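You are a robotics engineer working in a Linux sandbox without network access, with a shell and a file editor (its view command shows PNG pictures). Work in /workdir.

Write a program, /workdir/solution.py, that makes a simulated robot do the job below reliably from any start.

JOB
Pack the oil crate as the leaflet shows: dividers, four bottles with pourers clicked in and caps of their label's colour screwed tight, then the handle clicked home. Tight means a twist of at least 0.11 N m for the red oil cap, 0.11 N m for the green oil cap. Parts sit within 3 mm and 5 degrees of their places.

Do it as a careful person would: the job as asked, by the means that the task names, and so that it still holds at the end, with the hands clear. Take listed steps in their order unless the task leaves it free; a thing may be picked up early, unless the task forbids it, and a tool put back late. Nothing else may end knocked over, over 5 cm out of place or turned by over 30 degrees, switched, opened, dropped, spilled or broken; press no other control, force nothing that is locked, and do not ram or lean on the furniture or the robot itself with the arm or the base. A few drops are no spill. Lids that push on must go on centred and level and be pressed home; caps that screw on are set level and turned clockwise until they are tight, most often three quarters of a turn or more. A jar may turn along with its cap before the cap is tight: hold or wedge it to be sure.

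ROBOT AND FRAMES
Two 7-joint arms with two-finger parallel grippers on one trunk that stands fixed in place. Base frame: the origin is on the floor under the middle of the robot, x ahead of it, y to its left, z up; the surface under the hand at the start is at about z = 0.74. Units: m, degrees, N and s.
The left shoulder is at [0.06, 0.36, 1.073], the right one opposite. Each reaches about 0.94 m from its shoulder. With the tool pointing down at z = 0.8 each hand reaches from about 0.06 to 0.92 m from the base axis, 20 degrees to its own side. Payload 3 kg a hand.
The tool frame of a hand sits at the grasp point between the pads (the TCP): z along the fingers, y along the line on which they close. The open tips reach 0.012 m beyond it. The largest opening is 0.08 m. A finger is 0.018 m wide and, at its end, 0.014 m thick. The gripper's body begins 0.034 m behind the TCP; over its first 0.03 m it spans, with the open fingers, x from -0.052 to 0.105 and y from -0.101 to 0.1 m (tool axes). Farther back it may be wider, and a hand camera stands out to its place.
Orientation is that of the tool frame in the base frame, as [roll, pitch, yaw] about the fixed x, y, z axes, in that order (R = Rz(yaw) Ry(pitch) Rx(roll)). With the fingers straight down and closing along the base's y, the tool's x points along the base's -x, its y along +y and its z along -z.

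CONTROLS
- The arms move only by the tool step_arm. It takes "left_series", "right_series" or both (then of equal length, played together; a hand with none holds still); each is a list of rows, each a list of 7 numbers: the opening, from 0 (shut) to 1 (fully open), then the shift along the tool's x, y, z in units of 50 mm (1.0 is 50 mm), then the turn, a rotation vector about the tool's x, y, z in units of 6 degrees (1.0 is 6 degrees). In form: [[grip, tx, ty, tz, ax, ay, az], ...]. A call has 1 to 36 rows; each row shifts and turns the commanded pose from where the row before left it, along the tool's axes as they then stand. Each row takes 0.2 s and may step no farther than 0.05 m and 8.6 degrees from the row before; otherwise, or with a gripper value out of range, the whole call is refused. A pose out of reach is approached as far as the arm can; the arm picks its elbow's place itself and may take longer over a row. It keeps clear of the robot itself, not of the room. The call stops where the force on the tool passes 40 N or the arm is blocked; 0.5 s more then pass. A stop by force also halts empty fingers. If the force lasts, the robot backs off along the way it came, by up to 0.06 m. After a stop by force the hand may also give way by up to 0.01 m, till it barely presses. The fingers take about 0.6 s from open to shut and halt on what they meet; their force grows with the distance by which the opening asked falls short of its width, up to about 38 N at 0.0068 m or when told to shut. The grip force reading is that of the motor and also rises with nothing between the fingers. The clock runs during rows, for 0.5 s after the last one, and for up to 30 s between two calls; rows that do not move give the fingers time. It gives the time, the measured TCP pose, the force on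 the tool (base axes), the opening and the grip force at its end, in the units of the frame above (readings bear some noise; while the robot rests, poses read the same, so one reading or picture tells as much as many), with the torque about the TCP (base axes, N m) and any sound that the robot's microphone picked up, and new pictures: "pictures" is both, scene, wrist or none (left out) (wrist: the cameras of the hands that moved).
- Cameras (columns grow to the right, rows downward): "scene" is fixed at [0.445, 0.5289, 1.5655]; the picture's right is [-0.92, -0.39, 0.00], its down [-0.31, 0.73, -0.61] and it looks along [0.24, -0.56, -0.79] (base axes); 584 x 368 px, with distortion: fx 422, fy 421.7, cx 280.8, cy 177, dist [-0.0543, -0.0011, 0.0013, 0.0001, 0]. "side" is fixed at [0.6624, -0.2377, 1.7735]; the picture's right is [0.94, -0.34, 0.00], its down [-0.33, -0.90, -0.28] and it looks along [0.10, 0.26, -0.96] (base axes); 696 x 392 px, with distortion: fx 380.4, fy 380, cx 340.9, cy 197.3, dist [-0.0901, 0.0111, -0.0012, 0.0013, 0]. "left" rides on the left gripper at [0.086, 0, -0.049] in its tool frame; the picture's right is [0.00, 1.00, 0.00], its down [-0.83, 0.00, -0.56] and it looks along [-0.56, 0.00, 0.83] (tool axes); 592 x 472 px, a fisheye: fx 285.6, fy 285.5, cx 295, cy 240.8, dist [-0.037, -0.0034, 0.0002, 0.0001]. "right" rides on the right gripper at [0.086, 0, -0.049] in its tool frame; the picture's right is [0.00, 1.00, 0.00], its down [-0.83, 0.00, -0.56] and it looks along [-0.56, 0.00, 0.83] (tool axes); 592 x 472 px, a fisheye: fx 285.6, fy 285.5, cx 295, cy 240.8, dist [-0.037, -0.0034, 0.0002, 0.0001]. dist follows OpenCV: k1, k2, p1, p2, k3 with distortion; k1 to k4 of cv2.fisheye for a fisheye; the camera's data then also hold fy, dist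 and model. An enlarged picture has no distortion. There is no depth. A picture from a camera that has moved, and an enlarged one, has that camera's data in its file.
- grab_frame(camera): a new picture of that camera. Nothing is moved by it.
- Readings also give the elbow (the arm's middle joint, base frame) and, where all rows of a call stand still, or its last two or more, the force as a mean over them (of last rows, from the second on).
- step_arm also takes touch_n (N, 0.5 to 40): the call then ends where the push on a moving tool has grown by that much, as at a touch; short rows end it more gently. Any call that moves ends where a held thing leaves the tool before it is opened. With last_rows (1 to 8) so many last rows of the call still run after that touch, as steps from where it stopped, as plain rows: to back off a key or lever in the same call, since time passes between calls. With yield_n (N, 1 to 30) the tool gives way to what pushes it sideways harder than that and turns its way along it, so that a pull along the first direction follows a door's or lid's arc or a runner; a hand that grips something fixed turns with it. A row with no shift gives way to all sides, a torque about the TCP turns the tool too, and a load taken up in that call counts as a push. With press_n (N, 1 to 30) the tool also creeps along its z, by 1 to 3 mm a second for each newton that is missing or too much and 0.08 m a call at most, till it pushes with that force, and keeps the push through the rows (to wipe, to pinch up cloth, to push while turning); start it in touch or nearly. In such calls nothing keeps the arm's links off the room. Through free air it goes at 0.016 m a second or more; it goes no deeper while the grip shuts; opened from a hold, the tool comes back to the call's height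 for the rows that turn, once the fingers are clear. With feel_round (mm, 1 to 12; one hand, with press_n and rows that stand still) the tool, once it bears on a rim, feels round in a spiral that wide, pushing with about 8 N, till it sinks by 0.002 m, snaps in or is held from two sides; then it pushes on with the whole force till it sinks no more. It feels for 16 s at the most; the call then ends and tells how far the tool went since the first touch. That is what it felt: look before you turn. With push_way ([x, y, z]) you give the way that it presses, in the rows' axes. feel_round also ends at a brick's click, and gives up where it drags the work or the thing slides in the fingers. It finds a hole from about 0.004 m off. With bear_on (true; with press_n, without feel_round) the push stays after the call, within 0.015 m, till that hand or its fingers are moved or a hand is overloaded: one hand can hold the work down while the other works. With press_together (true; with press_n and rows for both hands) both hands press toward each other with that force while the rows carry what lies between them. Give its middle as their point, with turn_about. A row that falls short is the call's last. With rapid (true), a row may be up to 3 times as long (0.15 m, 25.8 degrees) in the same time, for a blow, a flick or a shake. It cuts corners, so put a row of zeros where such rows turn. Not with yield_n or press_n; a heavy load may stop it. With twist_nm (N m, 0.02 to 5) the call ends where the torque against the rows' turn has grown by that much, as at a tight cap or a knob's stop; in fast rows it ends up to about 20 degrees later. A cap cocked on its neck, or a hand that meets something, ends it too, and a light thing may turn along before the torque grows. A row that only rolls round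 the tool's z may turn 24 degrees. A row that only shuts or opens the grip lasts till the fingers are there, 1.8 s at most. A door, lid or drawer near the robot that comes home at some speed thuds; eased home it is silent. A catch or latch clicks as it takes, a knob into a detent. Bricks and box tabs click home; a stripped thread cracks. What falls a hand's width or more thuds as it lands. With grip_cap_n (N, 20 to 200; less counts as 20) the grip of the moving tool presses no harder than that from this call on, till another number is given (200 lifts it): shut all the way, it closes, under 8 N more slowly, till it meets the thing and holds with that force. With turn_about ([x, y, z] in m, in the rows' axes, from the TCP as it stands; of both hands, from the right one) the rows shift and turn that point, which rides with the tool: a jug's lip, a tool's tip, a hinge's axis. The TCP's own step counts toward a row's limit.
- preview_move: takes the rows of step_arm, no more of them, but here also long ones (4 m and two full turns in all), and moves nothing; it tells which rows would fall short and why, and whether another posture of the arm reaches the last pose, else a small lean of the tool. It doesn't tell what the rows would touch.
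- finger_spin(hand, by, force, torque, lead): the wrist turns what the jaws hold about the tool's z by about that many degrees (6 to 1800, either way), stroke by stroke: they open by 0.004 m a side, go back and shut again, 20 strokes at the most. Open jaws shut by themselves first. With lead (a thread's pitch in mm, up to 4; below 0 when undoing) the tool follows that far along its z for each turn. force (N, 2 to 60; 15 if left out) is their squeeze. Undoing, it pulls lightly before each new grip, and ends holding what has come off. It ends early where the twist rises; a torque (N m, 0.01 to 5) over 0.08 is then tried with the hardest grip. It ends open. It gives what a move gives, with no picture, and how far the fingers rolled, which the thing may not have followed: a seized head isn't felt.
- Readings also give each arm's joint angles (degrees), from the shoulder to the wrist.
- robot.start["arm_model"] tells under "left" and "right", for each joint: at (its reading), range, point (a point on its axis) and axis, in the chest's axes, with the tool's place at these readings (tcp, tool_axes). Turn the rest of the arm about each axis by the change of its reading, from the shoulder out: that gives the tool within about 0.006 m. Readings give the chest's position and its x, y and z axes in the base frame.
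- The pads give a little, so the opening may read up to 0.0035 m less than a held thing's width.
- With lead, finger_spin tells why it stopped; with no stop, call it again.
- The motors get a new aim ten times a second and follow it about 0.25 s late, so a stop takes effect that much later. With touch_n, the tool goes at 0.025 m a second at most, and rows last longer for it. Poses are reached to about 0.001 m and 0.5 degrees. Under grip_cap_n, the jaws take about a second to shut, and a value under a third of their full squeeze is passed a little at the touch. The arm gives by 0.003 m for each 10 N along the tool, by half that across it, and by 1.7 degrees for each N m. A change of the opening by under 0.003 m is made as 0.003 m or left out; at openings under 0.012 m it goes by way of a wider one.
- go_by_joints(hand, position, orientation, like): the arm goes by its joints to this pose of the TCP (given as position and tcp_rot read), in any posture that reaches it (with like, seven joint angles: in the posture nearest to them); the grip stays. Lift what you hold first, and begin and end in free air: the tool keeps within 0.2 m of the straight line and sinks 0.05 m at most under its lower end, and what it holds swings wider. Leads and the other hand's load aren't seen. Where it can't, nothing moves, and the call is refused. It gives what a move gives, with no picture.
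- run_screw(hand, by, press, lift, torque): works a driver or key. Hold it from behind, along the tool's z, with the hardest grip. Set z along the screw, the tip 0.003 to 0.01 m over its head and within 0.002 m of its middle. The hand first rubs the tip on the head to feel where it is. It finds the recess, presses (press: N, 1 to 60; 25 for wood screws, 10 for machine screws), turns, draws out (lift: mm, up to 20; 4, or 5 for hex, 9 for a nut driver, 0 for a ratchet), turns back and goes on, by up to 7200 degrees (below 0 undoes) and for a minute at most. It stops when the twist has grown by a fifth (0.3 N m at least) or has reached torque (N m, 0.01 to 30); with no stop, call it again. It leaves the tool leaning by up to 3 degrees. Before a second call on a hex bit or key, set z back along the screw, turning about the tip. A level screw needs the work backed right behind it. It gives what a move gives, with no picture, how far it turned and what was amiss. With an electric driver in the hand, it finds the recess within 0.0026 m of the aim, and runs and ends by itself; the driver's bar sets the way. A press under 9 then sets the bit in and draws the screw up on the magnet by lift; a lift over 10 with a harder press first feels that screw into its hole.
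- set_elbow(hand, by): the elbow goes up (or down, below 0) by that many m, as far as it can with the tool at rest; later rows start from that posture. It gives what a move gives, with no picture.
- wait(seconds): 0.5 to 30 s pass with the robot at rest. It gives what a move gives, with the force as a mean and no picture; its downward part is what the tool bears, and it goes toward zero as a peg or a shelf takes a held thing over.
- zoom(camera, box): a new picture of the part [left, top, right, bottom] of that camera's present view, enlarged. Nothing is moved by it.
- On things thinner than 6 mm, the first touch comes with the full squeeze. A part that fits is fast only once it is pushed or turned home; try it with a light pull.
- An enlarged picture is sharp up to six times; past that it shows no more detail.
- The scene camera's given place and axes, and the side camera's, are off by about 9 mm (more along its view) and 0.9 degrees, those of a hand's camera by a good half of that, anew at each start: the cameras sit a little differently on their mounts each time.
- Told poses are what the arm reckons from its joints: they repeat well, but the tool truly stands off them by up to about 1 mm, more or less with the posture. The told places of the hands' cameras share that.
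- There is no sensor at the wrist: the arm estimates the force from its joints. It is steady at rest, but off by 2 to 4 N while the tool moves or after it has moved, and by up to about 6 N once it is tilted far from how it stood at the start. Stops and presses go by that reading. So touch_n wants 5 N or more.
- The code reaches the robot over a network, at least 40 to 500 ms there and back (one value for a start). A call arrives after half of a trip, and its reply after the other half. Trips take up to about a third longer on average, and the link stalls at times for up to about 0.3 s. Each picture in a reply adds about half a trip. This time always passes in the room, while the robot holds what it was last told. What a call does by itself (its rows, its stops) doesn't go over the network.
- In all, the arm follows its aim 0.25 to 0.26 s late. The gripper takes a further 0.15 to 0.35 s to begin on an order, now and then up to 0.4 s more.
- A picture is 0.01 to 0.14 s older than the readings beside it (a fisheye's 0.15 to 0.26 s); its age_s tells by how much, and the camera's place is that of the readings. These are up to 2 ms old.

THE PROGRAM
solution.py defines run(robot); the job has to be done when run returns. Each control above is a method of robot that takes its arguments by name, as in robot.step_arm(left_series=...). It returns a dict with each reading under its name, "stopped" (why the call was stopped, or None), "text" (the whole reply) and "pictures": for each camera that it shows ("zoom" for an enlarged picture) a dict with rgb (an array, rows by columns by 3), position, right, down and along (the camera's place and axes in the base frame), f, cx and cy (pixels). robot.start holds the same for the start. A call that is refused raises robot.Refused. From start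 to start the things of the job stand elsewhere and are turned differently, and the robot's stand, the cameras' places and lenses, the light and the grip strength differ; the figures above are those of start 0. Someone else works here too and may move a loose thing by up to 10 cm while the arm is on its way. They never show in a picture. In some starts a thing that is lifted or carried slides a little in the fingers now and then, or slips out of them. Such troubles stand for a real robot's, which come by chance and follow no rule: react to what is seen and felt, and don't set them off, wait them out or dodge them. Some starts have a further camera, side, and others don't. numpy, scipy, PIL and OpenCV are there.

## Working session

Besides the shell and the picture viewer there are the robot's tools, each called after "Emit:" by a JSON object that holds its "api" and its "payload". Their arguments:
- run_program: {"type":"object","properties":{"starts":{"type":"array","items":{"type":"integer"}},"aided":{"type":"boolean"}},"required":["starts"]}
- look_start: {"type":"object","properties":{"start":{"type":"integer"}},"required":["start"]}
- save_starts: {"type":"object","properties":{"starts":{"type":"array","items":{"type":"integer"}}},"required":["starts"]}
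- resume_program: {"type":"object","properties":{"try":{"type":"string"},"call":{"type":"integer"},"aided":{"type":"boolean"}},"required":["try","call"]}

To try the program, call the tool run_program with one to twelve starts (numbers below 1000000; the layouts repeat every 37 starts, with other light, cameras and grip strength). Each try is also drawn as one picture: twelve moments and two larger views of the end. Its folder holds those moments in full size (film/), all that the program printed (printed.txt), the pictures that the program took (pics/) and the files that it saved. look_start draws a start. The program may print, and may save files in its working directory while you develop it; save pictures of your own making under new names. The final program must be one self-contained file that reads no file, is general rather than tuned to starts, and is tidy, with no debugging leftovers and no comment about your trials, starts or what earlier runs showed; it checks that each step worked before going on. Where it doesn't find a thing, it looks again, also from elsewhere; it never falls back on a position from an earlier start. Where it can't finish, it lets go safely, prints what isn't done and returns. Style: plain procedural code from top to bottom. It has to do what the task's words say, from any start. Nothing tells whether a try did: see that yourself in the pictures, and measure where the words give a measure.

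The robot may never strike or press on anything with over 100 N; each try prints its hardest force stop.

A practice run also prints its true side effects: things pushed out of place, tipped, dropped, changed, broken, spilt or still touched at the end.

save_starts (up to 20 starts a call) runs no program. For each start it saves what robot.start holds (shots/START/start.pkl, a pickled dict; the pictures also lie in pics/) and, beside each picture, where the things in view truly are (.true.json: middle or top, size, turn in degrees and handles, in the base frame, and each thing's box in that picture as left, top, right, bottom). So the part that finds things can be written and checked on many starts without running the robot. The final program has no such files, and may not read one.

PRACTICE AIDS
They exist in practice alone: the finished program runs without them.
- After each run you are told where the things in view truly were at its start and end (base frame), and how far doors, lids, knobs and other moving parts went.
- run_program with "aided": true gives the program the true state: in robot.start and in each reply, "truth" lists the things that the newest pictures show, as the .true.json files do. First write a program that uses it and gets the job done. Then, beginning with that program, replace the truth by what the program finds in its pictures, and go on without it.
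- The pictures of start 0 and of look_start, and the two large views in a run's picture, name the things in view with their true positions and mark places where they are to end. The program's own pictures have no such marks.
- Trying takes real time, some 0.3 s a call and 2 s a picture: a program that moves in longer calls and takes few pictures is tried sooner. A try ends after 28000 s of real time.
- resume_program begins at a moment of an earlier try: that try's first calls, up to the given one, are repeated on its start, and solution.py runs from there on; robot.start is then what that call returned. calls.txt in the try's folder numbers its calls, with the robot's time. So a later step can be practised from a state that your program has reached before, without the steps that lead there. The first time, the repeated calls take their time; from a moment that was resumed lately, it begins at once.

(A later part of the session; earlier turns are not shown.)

```bash
cd /workdir; cat src/a_geom.py src/b_view.py
```

```text
"""Packs the oil crate: dividers, bottles, pourers, caps, then the handle.

The hand cameras are calibrated on the fingers and the crate. Parts are found by
colour in several views and measured by fitting their edges, before each grip and
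again in the hand. Each step is checked by depth, force and sight. Units: m, degrees.
"""
from contextlib import suppress
from dataclasses import dataclass
from itertools import product
from types import SimpleNamespace

import cv2
import numpy as np
from scipy.spatial import cKDTree
from scipy.spatial.transform import Rotation

HANDS = ("left", "right")
SHOULDER = {"left": np.array([0.06, 0.36, 1.073]), "right": np.array([0.06, -0.36, 1.073])}
TABLE = 0.74
TRAY = TABLE + 0.005
UP = np.array([0.0, 0.0, 1.0])

# All that the program knows while it runs; run() fills it.
world = SimpleNamespace()


@dataclass(eq=False)
class Thing:
    kind: str
    pose: np.ndarray
    holder: str = None          # the hand that holds it
    grip: np.ndarray = None     # its pose in the axes of that hand's tool
    origin: np.ndarray = None   # its pose before it was last taken
    seat: object = None         # where it is packed


# ---------------------------------------------------------------- poses

def vec(*values):
    return np.array(values, float)


def heading(yaw):
    return vec(np.cos(np.radians(yaw)), np.sin(np.radians(yaw)), 0)


def bearing(v):
    return np.degrees(np.arctan2(v[1], v[0]))


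def wrap(angle, period=360):
    return (angle + period / 2) % period - period / 2


def frame(place=(0, 0, 0), turn=(0, 0, 0)):
    """A 4 x 4 pose from a place and a rotation vector in degrees."""
    pose = np.eye(4)
    pose[:3, :3] = Rotation.from_rotvec(np.radians(turn)).as_matrix()
    pose[:3, 3] = place
    return pose


def frames(places, turns):
    poses = np.tile(np.eye(4), (len(places), 1, 1))
    poses[:, :3, :3], poses[:, :3, 3] = turns.as_matrix(), places
    return poses


def upright(x, y, z, yaw=0.0):
    return frame((x, y, z), (0, 0, yaw))


def inverse(pose):
    return np.linalg.inv(pose)


def apply(pose, points):
    return np.asarray(points) @ pose[:3, :3].T + pose[:3, 3]


def shifted(pose, by):
    return frame(by) @ pose


def turn_of(pose):
    return np.degrees(Rotation.from_matrix(pose[:3, :3]).as_rotvec())


def turn_between(first, second):
    """The shortest turn from one direction to another, as a rotation vector."""
    axis = np.cross(first, second)
    return axis / (np.linalg.norm(axis) + 1e-12) * np.degrees(np.arccos(np.clip(first @ second, -1, 1)))


def tilt_of(pose):
    return np.degrees(np.arccos(np.clip(pose[2, 2], -1, 1)))


def slant_of(pose):
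    return min(tilt_of(pose), 180 - tilt_of(pose))


def yaw_of(pose):
    return bearing(pose[:3, 0])


def apart(a, b):
    """Level distance between the places of two poses."""
    return np.linalg.norm(a[:2, 3] - b[:2, 3])


def grid(*axes):
    return np.stack(np.meshgrid(*axes, indexing="ij"), -1).reshape(-1, len(axes))


def span(half, step):
    count = round(half / step)
    return np.arange(-count, count + 1) * step


# ---------------------------------------------------------------- shapes of the parts

def prism(outline, low, high, tint, pose=np.eye(4), smooth=False):
    """A convex solid: an outline in mm, counter-clockwise, drawn out along z."""
    outline, low, high = np.array(outline) / 1000, low / 1000, high / 1000
    count = len(outline)
    sides = np.roll(outline, -1, axis=0) - outline
    normals = np.c_[sides[:, 1], -sides[:, 0], np.zeros(count)]
    normals = np.vstack([normals / np.linalg.norm(normals, axis=1)[:, None], -UP, UP]) @ pose[:3, :3].T
    foot = apply(pose, np.c_[outline, np.full(count, low)])
    top = apply(pose, np.c_[outline, np.full(count, high)])
    edges = []
    for i in range(count):
        j = (i + 1) % count
        edges += [(foot[i], foot[j], normals[i], normals[-2], False),
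                  (top[i], top[j], normals[i], normals[-1], False),
                  (foot[j], top[j], normals[i], normals[j], smooth)]
    offsets = (normals * np.vstack([foot, foot[:1], top[:1]])).sum(1)
    return SimpleNamespace(normals=normals, offsets=offsets, edges=edges, tint=tint, corners=np.vstack([foot, top]))


def block(xs, ys, zs, tint=None, pose=np.eye(4)):
    (x0, x1), (y0, y1) = sorted(xs), sorted(ys)
    return prism([(x0, y0), (x1, y0), (x1, y1), (x0, y1)], *sorted(zs), tint, pose)


def drum(radius, low, high, tint, pose=np.eye(4)):
    return prism([radius * heading(a)[:2] for a in np.arange(0, 360, 15)], low, high, tint, pose, True)


def rounded(half, radius, low, high, tint):
    outline = [(half - radius) * 2 ** 0.5 * heading(45 + k)[:2] + radius * heading(k + a)[:2]
               for k in (0, 90, 180, 270) for a in (0, 30, 60, 90)]
    return prism(outline, low, high, tint, smooth=True)


def depth_in(solid, points):
    return (solid.offsets - points @ solid.normals.T).min(-1)


def shape(solids, step):
    """Samples the edges of some solids, and fills them with points; solids without a tint show no edge."""
    rows, tints = [], []
    for solid in solids:
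        for a, b, first, second, smooth in solid.edges if solid.tint else ():
            length = np.linalg.norm(b - a)
            count = max(1, round(length / step), min(4, int(length / 0.0012)) * (len(solid.edges) < 20))
            points = a + ((np.arange(count) + 0.5) / count)[:, None] * (b - a)
            for other in solids:
                if other is not solid and other.tint:
                    points = points[depth_in(other, points) < -1e-5]
            rows += [np.r_[point, (b - a) / length, first, second, smooth] for point in points]
            tints += [solid.tint] * len(points)
    rows = np.array(rows)
    corners = np.vstack([solid.corners for solid in solids])
    low, high = corners.min(0), corners.max(0)
    cloud = grid(*[np.linspace(a + 1e-4, b - 1e-4, int((b - a) / 0.009) + 2) for a, b in zip(low, high)])
    cloud = cloud[np.any([depth_in(solid, cloud) > 0 for solid in solids], axis=0)]
    return SimpleNamespace(solids=solids, points=rows[:, :3], tangents=rows[:, 3:6], faces=(rows[:, 6:9], rows[:, 9:12]),
                           smooth=rows[:, 12] > 0, tints=np.array(tints), main_tint=max(sorted(set(tints)), key=tints.count),
                           low=low, high=high, middle=(low + high) / 2, hull=block(*1000 * np.array([low, high]).T), cloud=np.vstack([cloud, corners]))


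def crate_shape():
    """The sockets lie on its x axis."""
    solids = [block((-52, 52), (-52, 52), (0, 8))]
    for k in range(4):
        side = upright(0, 0, 0, 90 * k)
        solids += [block((51.2, 60), (3.1, 60), (0, 66), "pine", side), block((51.2, 60), (-51.2, -3.1), (0, 66), "pine", side),
                   block((54.9, 60), (-3.1, 3.1), (0, 66), "pine", side)]
        if k % 2 == 0:
            solids += [block((67, 70.5), (-14.3, 14.3), (31, 60), "brass", side), block((60, 67), (10.3, 14.3), (31, 60), "brass", side),
                       block((60, 67), (-14.3, -10.3), (31, 60), "brass", side)]
    return shape(solids, 0.005)


def divider_shape():
    """The slot opens toward its z axis."""
    half = [(3, 0), (54, 0), (54, 56), (5, 56), (3, 54)]
    halves = [prism(half, -2.5, 2.5, "pine", upright(0, 0, 0, yaw) @ frame(turn=(90, 0, 0))) for yaw in (0, 180)]
    return shape(halves + [block((-3, 3), (-2.5, 2.5), (0, 28), "pine")], 0.005)


def bottle_shape(colour):
    """The white labels face along its y axis."""
    labels = [block((-17, 17), (side * 22, side * 23.3), (40.5, 70.5), "any") for side in (1, -1)]
    return shape([rounded(22.5, 8, 0, 98, None), drum(15, 98, 112, None), drum(12.4, 112, 128, "glass"),
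                  drum(8, 128.02, 128.04, "any"), rounded(23, 8, 28, 80, colour)] + labels, 0.004)


def handle_shape():
    bar = frame((0, 0, 0.15), (0, 90, 0))
    return shape([block((60.5, 66), (-9, 9), (0, 160), "walnut"), block((-66, -60.5), (-9, 9), (0, 160), "walnut"),
                  drum(6.5, -60.5, 60.5, "walnut", bar)], 0.005)


SHAPES = {
    "crate": crate_shape(),
    "divider": divider_shape(),
    "red bottle": bottle_shape("red"),
    "green bottle": bottle_shape("green"),
    "pourer": shape([drum(6.2, 0, 1.5, None), drum(7.7, 1.5, 9, "white"), drum(11.4, 9, 12, "white"),
                     drum(6.6, 12, 23, "white"), drum(3, 23.02, 23.04, "any")], 0.003),
    "red cap": shape([drum(16.25, 0, 29, "red"), drum(15.6, 29, 30, "red")], 0.004),
    "green cap": shape([drum(16.25, 0, 29, "green"), drum(15.6, 29, 30, "green")], 0.004),
    "handle": handle_shape(),
}


# ---------------------------------------------------------------- pictures

NOMINAL_MOUNT = frame((0.086, 0, -0.049), (0, -34.2, 0)) @ frame(turn=(0, 0, 90))

# Straight edges of one finger in the tool's axes, from its pad's face, in mm.
FINGER_EDGES = np.array([
    [9.16, 9.4, 6.41, 9.29, 9.35, -2.83], [5.43, 8.07, -6.46, -4.68, 8.04, -6.53], [-8.2, 6.41, -6.3, -8.2, 1.87, -6.2],
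    [8.55, 11.28, 9.56, 8.55, 2.15, 9.56], [9.19, 14.31, 6.6, 9.3, 14.3, -1.83], [9.84, 16.43, -8.41, 10.83, 22.9, -19.71],
    [11.02, 25.12, -25.31, 11.1, 25.09, -31.1], [-8.18, 9.37, -9.53, -9.32, 14.47, -17.98]]) / 1000
PALM_EDGE = np.array([[14.8, -60, -35.1, 14.8, 60, -35.1]]) / 1000


def make_view(hand, picture, place, width):
    """A picture as logarithmic brightness and two hues, with the pose of the tool that took it."""
    axes = np.column_stack([picture["right"], picture["down"], picture["along"]])
    tool = frame(place)
    tool[:3, :3] = Rotation.from_matrix(axes @ NOMINAL_MOUNT[:3, :3].T).as_matrix()
    mix = np.array([[0.33, 1, 0], [0.45, -1, 1], [0.22, 0, -1]], np.float32)
    image = cv2.GaussianBlur(np.log(picture["rgb"].astype(np.float32) + 20) @ mix, (0, 0), 0.8)
    return SimpleNamespace(hand=hand, image=image, tool=tool, width=width, maps={},
                           focal=vec(picture["f"], picture.get("fy", picture["f"])), middle=vec(picture["cx"], picture["cy"]),
                           lens=picture["dist"] if picture.get("model") == "fisheye" else None)


def camera_of(view):
    return view.tool @ world.mount[view.hand]


def pixels(view, points):
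    """Where points given in the camera's axes show in its picture."""
    if view.lens is None:
        scale = 1 / np.maximum(points[..., 2], 1e-4)
    else:
        radius = np.hypot(points[..., 0], points[..., 1]) + 1e-9
        angle = np.arctan2(radius, points[..., 2])
        scale = angle * np.polyval([*view.lens[3::-1], 1], angle * angle) / radius
    return view.middle + view.focal * points[..., :2] * scale[..., None]


def project(view, points):
    return pixels(view, apply(inverse(camera_of(view)), points))


def in_picture(view, spots):
    rows, columns = view.image.shape[:2]
    inside = (spots.min(-1) > 5) & (spots[..., 0] < columns - 6) & (spots[..., 1] < rows - 6)
    return inside if view.lens is None else inside & (np.linalg.norm(spots - view.middle, axis=-1) < 282)


def sample(image, spots):
    rows = spots.reshape(len(spots), -1, 2).astype(np.float32, copy=False)
    values = cv2.remap(image, rows, None, cv2.INTER_LINEAR, borderMode=cv2.BORDER_REPLICATE)
    return values.reshape(spots.shape[:-1] + image.shape[2:])


def hidden(eye, points, solids):
    """Which points lie behind one of the solids, seen from the eye."""
    rays = points - eye
    reach = 1 - 0.0006 / np.linalg.norm(rays, axis=1)
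    behind = np.zeros(len(points), bool)
    for solid in solids:
        room, speed = solid.offsets - 5e-5 - solid.normals @ eye, rays @ solid.normals.T
        steps = room / np.where(abs(speed) < 1e-12, 1e-12, speed)
        enter = np.where(speed <= -1e-12, steps, 0).max(1)
        behind |= enter < np.minimum(np.where(speed > -1e-12, steps, 1).min(1), reach)
    return behind


def hand_solids(width):
    half = 500 * width
    solids = [block((-34, 22), (-105, 105), (-130, -33))]
    for side in (1, -1):
        solids += [block((-10, 10), (side * half, side * (half + 16)), (-8, 11)),
                   block((-12, 12), (side * (half + 7), side * (half + 27)), (-34, -8))]
    return solids


def behind_hand(view, points):
    return hidden(world.mount[view.hand][:3, 3], apply(inverse(view.tool), points), hand_solids(view.width))
```

```bash
cd /workdir; cat src/d_find.py src/e_table.py
```

```text
# ---------------------------------------------------------------- finding things

CELL = 0.002
AREA = ((0.38, 1.08), (-0.78, 0.62))

# For each kind, the usual ways for it to rest: its turn, the period of its yaw, and (height, tint) of telling cuts through it.
RESTS = {
    "crate": [((0, 0, 0), 180, [(0.057, "pine"), (0.05, "brass")])],
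    "red bottle": [((0, 0, 0), 180, [(0.124, "glass"), (0.045, "red")])],
    "green bottle": [((0, 0, 0), 180, [(0.124, "glass"), (0.045, "green")])],
    "handle": [((0, 0, 0), 180, [(0.15, "walnut"), (0.11, "walnut"), (0.06, "walnut")])],
    "divider": [((0, 0, 0), 180, [(0.052, "pine"), (0.035, "pine")]), ((180, 0, 0), 180, [(0.052, "pine"), (0.035, "pine")])],
    "red cap": [((0, 0, 0), 0, [(0.026, "red")]), ((0, 90, 0), 360, [(0.016, "red")])],
    "green cap": [((0, 0, 0), 0, [(0.026, "green")]), ((0, 90, 0), 360, [(0.016, "green")])],
    "pourer": [((0, 0, 0), 0, [(0.0105, "white")]), ((0, 112, 0), 360, [(0.0105, "white")]), ((0, 64, 0), 360, [(0.0105, "white")])],
}
COUNTS = {"crate": 1, "red bottle": 2, "green bottle": 2, "handle": 1, "divider": 2, "red cap": 2, "green cap": 2, "pourer": 4}

# The quality of a fit from which on a thing counts as still there, as newly found, and as needing no better fit.
FAIR_FIT = {"crate": 0.45, "bottle": 0.33, "handle": 0.35, "divider": 0.38, "cap": 0.38, "pourer": 0.4}
GOOD_FIT = {"crate": 0.45, "bottle": 0.35, "handle": 0.4, "divider": 0.5, "cap": 0.55, "pourer": 0.55}
CLEAR_FIT = {"crate": 0.72, "bottle": 0.45, "handle": 0.55, "divider": 0.65, "cap": 0.7, "pourer": 0.7}


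def family(thing):
    return thing.kind.split()[-1]


def middle_of(thing):
    return apply(thing.pose, SHAPES[thing.kind].middle)


def cloud_of(thing):
    return apply(thing.pose, SHAPES[thing.kind].cloud)


def resting(kind, turn):
    """The pose of a kind that rests on z = 0 with this turn, its middle over the origin."""
    pose = frame(turn=turn)
    middle = apply(pose, SHAPES[kind].middle)
    return shifted(pose, (-middle[0], -middle[1], -apply(pose, SHAPES[kind].cloud)[:, 2].min()))


def cells_of(area):
    xs, ys = [np.arange(low, high, CELL) for low, high in area]
    return grid(xs, ys, [0.0]).reshape(len(xs), len(ys), 3)


def layer(views, cells, tint, height):
    """The mean likeness to a tint over the views in a level cut through the room, and the weight of those views."""
    total, weights = np.zeros(cells.shape[:2], np.float32), np.zeros(cells.shape[:2], np.float32)
    coarse = cells[::4, ::4] + height * UP

    def spread_out(values):
        to_fine = np.array([[0.25, 0, 0], [0, 0.25, 0]])
        return cv2.warpAffine(values.astype(np.float32), to_fine, total.shape[::-1], flags=cv2.INTER_LINEAR | cv2.WARP_INVERSE_MAP,
                              borderMode=cv2.BORDER_REPLICATE)

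    for view in views:
        rays = apply(inverse(view.tool), coarse) - world.mount[view.hand][:3, 3]
        spots = project(view, coarse)
        clear = in_picture(view, spots) & (rays[..., 2] > -0.85 * rays[..., 0])
        weight = spread_out(clear / (1 + (np.linalg.norm(rays, axis=-1) / 0.4) ** 4))
        total += weight * cv2.remap(tint_map(view, tint), spread_out(spots), None, cv2.INTER_LINEAR)
        weights += weight
    return total / (weights + 0.1), weights


def stencil(kind, pose, height, tint):
    """A kernel that favours the tint in a cut through the thing, and disfavours it round about."""
    model = SHAPES[kind]
    reach = span(np.linalg.norm(model.high - model.low) / 2 + 0.016, CELL)
    points = apply(inverse(pose), grid(reach, reach, [height]))
    inside, solid = np.zeros(len(points), bool), np.zeros(len(points), bool)
    for part in model.solids:
        within = depth_in(part, points) > 0
        solid |= within
        inside |= within & (part.tint == tint)
    inside, solid = [mask.reshape(len(reach), -1).astype(np.uint8) for mask in (inside, solid)]
    if kind == "crate":
        solid = cv2.morphologyEx(solid, cv2.MORPH_CLOSE, np.ones((55, 55), np.uint8), borderValue=0)
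    distance = cv2.distanceTransform(1 - solid, cv2.DIST_L2, 3) * CELL
    around = (distance > 0.005) & (distance < 0.014)
    return (inside / inside.sum() - 0.8 * around / around.sum()).astype(np.float32)


def guesses(kind, views, area, limit):
    """Likely poses of a kind, grouped by place, best first."""
    cells = cells_of(area)
    maps = []
    for turn, period, cuts in RESTS[kind]:
        rest = resting(kind, turn)
        layers = [(layer(views, cells, tint, TABLE + 0.003 + height)[0], stencil(kind, rest, height, tint)) for height, tint in cuts]
        yaws = np.arange(0, period, 6 if kind in ("crate", "divider", "handle") else 20) if period else [0]
        best, best_yaw = np.full(cells.shape[:2], -1.0), np.zeros(cells.shape[:2])
        for yaw in yaws:
            score = 0
            for likeness, kernel in layers:
                spin = cv2.getRotationMatrix2D(((len(kernel) - 1) / 2,) * 2, float(yaw), 1)
                score = score + np.log(np.maximum(cv2.filter2D(likeness, -1, cv2.warpAffine(kernel, spin, kernel.shape)), 0) + 0.05)
            score = np.exp(score / len(layers)) - 0.05
            best_yaw[score > best] = yaw
            best = np.maximum(best, score)
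        maps.append((rest, best, best_yaw))
    behind_trays = cells[..., 0] > max((tray[0, 3] + TRAY_HALF[0] + 0.01 for tray in world.trays), default=np.inf)
    for _ in range(limit):
        overall = np.max([best for _, best, _ in maps], axis=0)
        top = np.unravel_index((overall * np.where(behind_trays, 0.3, 1)).argmax(), overall.shape)
        if overall[top] < 0.08:
            return
        near = np.linalg.norm(cells - cells[top], axis=2) < (0.03 if kind in ("crate", "handle", "divider") else 0.016)
        poses = []
        for rest, best, best_yaw in maps:
            peak = np.unravel_index((best * near).argmax(), near.shape)
            if best[peak] > 0.6 * overall[top]:
                poses.append(upright(*cells[peak][:2], level_at(cells[peak]), best_yaw[peak]) @ rest)
            best[near] = 0
        yield poses


def is_round(thing):
    return family(thing) in ("cap", "pourer")


def nearest_views(thing, views, count):
    points = cloud_of(thing)[::7]
    merit = [in_sight(view, points, thing).mean() * view.focal[0] / np.linalg.norm(camera_of(view)[:3, 3] - middle_of(thing))
             for view in views]
    return [views[k] for k in np.argsort(merit)[::-1][:count] if merit[k] > 0.3 * max(merit)]


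def fit_resting(thing, views, shift, turn, rise=0.002):
    """Fits a thing that rests on a level surface; returns its pose and the quality of the fit."""
    slant = slant_of(thing.pose)
    turn = 0 if is_round(thing) and slant < 10 else turn
    sway = 6 if thing.kind == "divider" and slant < 20 and not thing.seat else 0
    pivot = upright(*middle_of(thing) - (0.022 * UP if sway else 0), yaw_of(thing.pose))
    pose, quality, count = fit_pose(thing, views, (shift, shift, 0, sway * (len(views) < 3), 0, turn), (0.005, 0.005, rise, sway / 3, 0, turn), pivot)
    return pose, quality * min(1, count / 30)


def is_inside_another(thing):
    core = middle_of(thing) + 0.5 * (cloud_of(thing) - middle_of(thing))
    return any((depth_in(SHAPES[other.kind].hull, apply(inverse(other.pose), core)) > 0).mean() > 0.25 for other in world.things)


def turned_in_place(kind, pose, turn):
    """The pose after a turn about the thing's middle, in its own axes."""
    return pose @ frame(SHAPES[kind].middle, turn) @ frame(-SHAPES[kind].middle)


def look_alikes(kind, pose):
    """The poses that a guess can't tell from its own."""
    if "bottle" in kind:
        turns = [(0, 0, 45), (0, 0, 90), (0, 0, 135)]
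    elif slant_of(pose) > 20:
        turns = [180 * pose[2, :3]]
    else:
        turns = [(180, 0, 0)] * (kind == "pourer")
    return [pose] + [turned_in_place(kind, pose, turn) for turn in turns]


def judge(kind, poses, views):
    """Fits each guess at one place, and returns the best as a thing with the quality of its fit."""
    best, best_quality = None, -1
    for pose in poses:
        thing = Thing(kind, pose)
        if is_inside_another(thing):
            continue
        turn = 8 if kind in ("crate", "divider", "handle") else 25
        thing.pose, quality = fit_resting(thing, nearest_views(thing, views, 4), 0.008, turn)
        quality += 0.04 * (tilt_of(pose) < 10 and is_round(thing))
        if quality > best_quality and not is_inside_another(thing):
            best, best_quality = thing, quality
    return best, best_quality


def resting_fits(views, kind, area, hints):
    """Things of a kind that rest in a usual way, or as hinted, each with the quality of its fit."""
    for pose in hints:
        yield judge(kind, [pose], views)
    for poses in guesses(kind, views, area, 2 * missing_count(kind) + 5):
        yield judge(kind, [alike for pose in poses for alike in look_alikes(kind, pose)], views)


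def unexplained(view, tints):
    """A copy of the view in which the known things speak neither for these tints nor much against them."""
    maps = {tint: tint_map(view, tint).copy() for tint in tints}
    for thing in world.things:
        for solid in SHAPES[thing.kind].solids:
            spots = project(view, apply(pose_in(thing, view), solid.corners))
            for likeness in maps.values():
                cv2.fillConvexPoly(likeness, cv2.convexHull(spots.astype(np.int32)), 0.25)
    return SimpleNamespace(**{**vars(view), "maps": maps})


def likely_places(views, model, area, limit):
    """Places above the table where a patch of the model's main tint stands out, best first."""
    cells, heights = cells_of(area), TABLE + np.arange(0.005, 0.13, 0.01)
    patch = (min(12, int(model.high[2] / 2 / CELL)),) * 2
    layers = [layer(views, cells, model.main_tint, height)[0] for height in heights]
    merit = np.array([cv2.blur(cut, patch) - 0.8 * cv2.blur(cut, (6 * patch[0],) * 2) for cut in layers])
    for _ in range(limit):
        level, *top = np.unravel_index(merit.argmax(), merit.shape)
        yield cells[tuple(top)] + heights[level] * UP
        merit[:, np.linalg.norm(cells - cells[tuple(top)], axis=2) < 0.06] = -1


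def silhouette_scores(model, views, poses, gap):
    """For many poses at once: how well the tints show just inside the model's contours, and not just outside."""
    pick = np.flatnonzero(model.tints != "any")[::len(model.points) // (150 if model.smooth.any() else 60)]
    points, faces = model.points[pick], [face[pick] for face in model.faces]
    outward = gap * sum(faces) / np.linalg.norm(sum(faces), axis=1)[:, None]
    sides = [np.c_[points + side * outward, np.ones(len(points))].astype(np.float32) for side in (-1, 1)]
    scores = []
    for view in views:
        seen = (inverse(camera_of(view)) @ poses)[:, :3].astype(np.float32)
        eyes = -np.einsum("nij,ni->nj", seen[:, :, :3], seen[:, :, 3])
        first, second = [eyes @ face.T > (points * face).sum(1) for face in faces]
        for tint, likeness in view.maps.items():
            rows, columns = np.nonzero((first != second) & (model.tints[pick] == tint))
            spots = [pixels(view, (side @ seen.swapaxes(1, 2))[rows, columns])[:, ::-1] for side in sides]
            inner, outer = [likeness[tuple(np.rint(spot).astype(int).clip(0, np.array(likeness.shape) - 1).T)] for spot in spots]
            scores.append(np.bincount(rows, inner * (1 - 0.8 * outer), len(poses)) / (np.bincount(rows, minlength=len(poses)) + 1))
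    lowest = (poses[:, 2, :3] @ model.cloud[::5].T).min(1) + poses[:, 2, 3]
    return np.mean(scores, axis=0) * ramp(lowest - TABLE, -0.02, -0.003)


def breed_pose(model, views, place):
    """The best pose of a model at a place and its score, bred from random ones by ever smaller changes."""
    dice, count, brood = np.random.default_rng(0), 6000, 20
    points = model.points[model.tints == model.main_tint]
    anchors = points.mean(0) + 0.8 * dice.random((count, 1)) ** 2 * (dice.choice(points, count) - points.mean(0))
    turns = Rotation.from_quat(dice.normal(size=(count, 4)))
    poses = frames(dice.normal(place, 0.008, (count, 3)) - turns.apply(anchors), turns)
    scores = silhouette_scores(model, views, poses, 0.007)
    for kept, spread in zip((200, 120, 80, 60, 40, 30, 20, 20), np.geomspace(1, 0.2, 8)):
        poses = np.repeat(poses[np.argsort(-scores)[:kept]], brood, axis=0)
        changes = spread * dice.normal(size=(len(poses), 6))
        changes[::brood] = 0
        poses = poses @ frames(model.middle + 0.006 * changes[:, :3], Rotation.from_rotvec(0.2 * changes[:, 3:])) @ frame(-model.middle)
        scores = silhouette_scores(model, views, poses, 0.002 + 0.005 * spread)
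        best = scores.reshape(kept, brood).argmax(1) + brood * np.arange(kept)
        poses, scores = poses[best], scores[best]
    return poses[scores.argmax()], scores.max()


def fit_freely(thing, views):
    """Fits a thing that may lie or lean in any way; returns the quality of the fit, less a handicap for that freedom."""
    spin = 0 if is_round(thing) else 1
    for ranges in ((0.005, 0.005, 0.005, 0, 0, 0), (0, 0, 0, 8, 8, 12 * spin), (0,) * 6):
        pivot = thing.pose @ frame(SHAPES[thing.kind].middle)
        thing.pose, quality, count = fit_pose(thing, views, ranges, (0.005, 0.005, 0.005, 5, 5, 5 * spin), pivot)
    return quality * min(1, count / 30) - 0.06


def is_supported(thing):
    """Tells whether a thing lies on the table or on a known thing, and not in the air."""
    points = cloud_of(thing)
    others = cKDTree(np.vstack([cloud_of(other) for other in world.things]))
    return points[:, 2].min() < TABLE + 0.022 or others.query(points)[0].min() < 0.008


def fallen_fits(views, kind, area):
    """Things of a kind that lie or lean in any way, each with the quality of its fit."""
    model = SHAPES[kind]
    masked = [unexplained(view, set(model.tints) - {"any"}) for view in views]
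    bred = [breed_pose(model, nearest_views(Thing(kind, frame(place - model.middle)), masked, 5) or masked, place)
            for place in likely_places(masked, model, area, 8)]
    for pose, _ in sorted(bred, key=lambda both: -both[1])[:3]:
        for alike in look_alikes(kind, pose) if "bottle" in kind else (pose, turned_in_place(kind, pose, (180, 0, 0))):
            thing = Thing(kind, alike)
            yield thing, fit_freely(thing, nearest_views(thing, views, 5)) * is_supported(thing)


def around(place, reach):
    return [(middle - reach, middle + reach) for middle in place[:2]]


def missing_count(kind):
    return COUNTS[kind] - sum(thing.kind == kind for thing in world.things)


def accept(fits, least):
    for thing, quality in sorted(fits, key=lambda fit: -fit[1]):
        if thing and quality > least[family(thing)] and missing_count(thing.kind) and not is_inside_another(thing):
            world.things.append(thing)


def find_missing(views, kind, area=AREA, hints=()):
    """Looks in the views for the things of a kind that aren't known; adds and returns those found.

    A big part that fits a usual rest only fairly may in truth have fallen, so the better fit decides.
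    """
    known, fits = len(world.things), []
    for fit in resting_fits(views, kind, area, hints) if missing_count(kind) else ():
        fits.append(fit)
        accept([fit], CLEAR_FIT)
        if not missing_count(kind):
            break
    if kind.split()[-1] in ("cap", "pourer"):
        accept(fits, GOOD_FIT)
    if missing_count(kind) and kind != "crate":
        fits += fallen_fits(views, kind, area)
    accept(fits, GOOD_FIT)
    return world.things[known:]


# ---------------------------------------------------------------- the table and its trays

TRAY_HALF = vec(0.15, 0.125)

# Half sizes and heights of the stands in which some parts come.
STANDS = {"divider": ((0.04, 0.012), 0.017), "handle": ((0.076, 0.018), 0.03)}


def find_trays(views, cells):
    dark = layer(views, cells, "tray", TABLE + 0.008)[0]
    reach = span(0.23, CELL)
    points = grid(reach, reach, [0.0])
    yaws, scores = np.arange(-15, 16, 1.5), []
    for yaw in yaws:
        outside = (abs(apply(upright(0, 0, 0, -yaw), points)[:, :2]) - TRAY_HALF).max(1).reshape(len(reach), -1)
        kernel = (-np.sign(outside) * (abs(outside) < 0.02)).astype(np.float32)
        scores.append(cv2.filter2D(dark, -1, kernel / kernel.clip(0).sum(), borderType=cv2.BORDER_CONSTANT))
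    scores, trays = np.array(scores), []
    for _ in range(2):
        turn, *place = np.unravel_index(scores.argmax(), scores.shape)
        if scores.max() < 0.3:
            break
        trays.append(upright(*cells[tuple(place)][:2], TABLE, yaws[turn]))
        scores[:, np.linalg.norm(cells - cells[tuple(place)], axis=2) < 0.24] = 0
    return trays


def off_tray(points):
    """Level distance from the nearest tray's outline; below zero on a tray."""
    distances = [(abs(apply(inverse(tray), points)[..., :2]) - TRAY_HALF).max(-1) for tray in world.trays]
    return np.min(distances + [np.ones(points.shape[:-1])], axis=0)


def level_at(points):
    return np.where(off_tray(points) < 0, TRAY, TABLE)[()]


def room_at(points):
    """How far the level surface goes on around each point."""
    return sample(world.room, (points[..., 1::-1] - (AREA[1][0], AREA[0][0])) / CELL)


def map_table(views):
    """Maps where there is level room, and what stands in the hands' way besides the parts."""
    cells = cells_of(AREA)
    outside = off_tray(cells)
    xs, ys = cells[..., 0], cells[..., 1]
    across = (ys[0] > ys[outside < 0].min() - 0.14) & (ys[0] < ys[outside < 0].max() + 0.14)
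    wood = layer(views, cells, "table", TABLE)[0]
    profile = np.median((wood + layer(views, cells, "bright", TABLE)[0])[:, across], axis=1)
    front = xs[2:-2, 0][np.argmax((profile[4:] - profile[:-4]) * (abs(xs[2:-2, 0] - xs[outside < 0].min() + 0.08) < 0.075))]

    parts = np.vstack([cloud_of(thing) for thing in world.things])
    near_part = cKDTree(parts[:, :2]).query(cells[..., :2], distance_upper_bound=0.03)[0] < 0.03
    strange = ((wood < 0.3) & (outside > 0.006) & ~near_part & (xs > front)).astype(np.uint8)
    strange = cv2.blur(strange.astype(np.float32), (21, 21)) > 0.5
    heights = np.minimum(0.01 + 1.2 * CELL * np.cumsum(strange, axis=0), 0.22) * strange
    heights[(outside > -0.012) & (outside < 0.002)] = 0.012
    for pose, half, height in world.stands:
        heights[(abs(apply(inverse(pose), cells)[..., :2]) < half).all(-1)] = height

    level = (heights == 0) & (xs > front) & (xs < xs[outside < 0].max()) & across
    world.room = cv2.distanceTransform(np.pad(level, 1).astype(np.uint8), cv2.DIST_L2, 5)[1:-1, 1:-1] * CELL
    world.fixtures = (cells + (TABLE + heights)[..., None] * UP)[::4, ::4][heights[::4, ::4] > 0]
```

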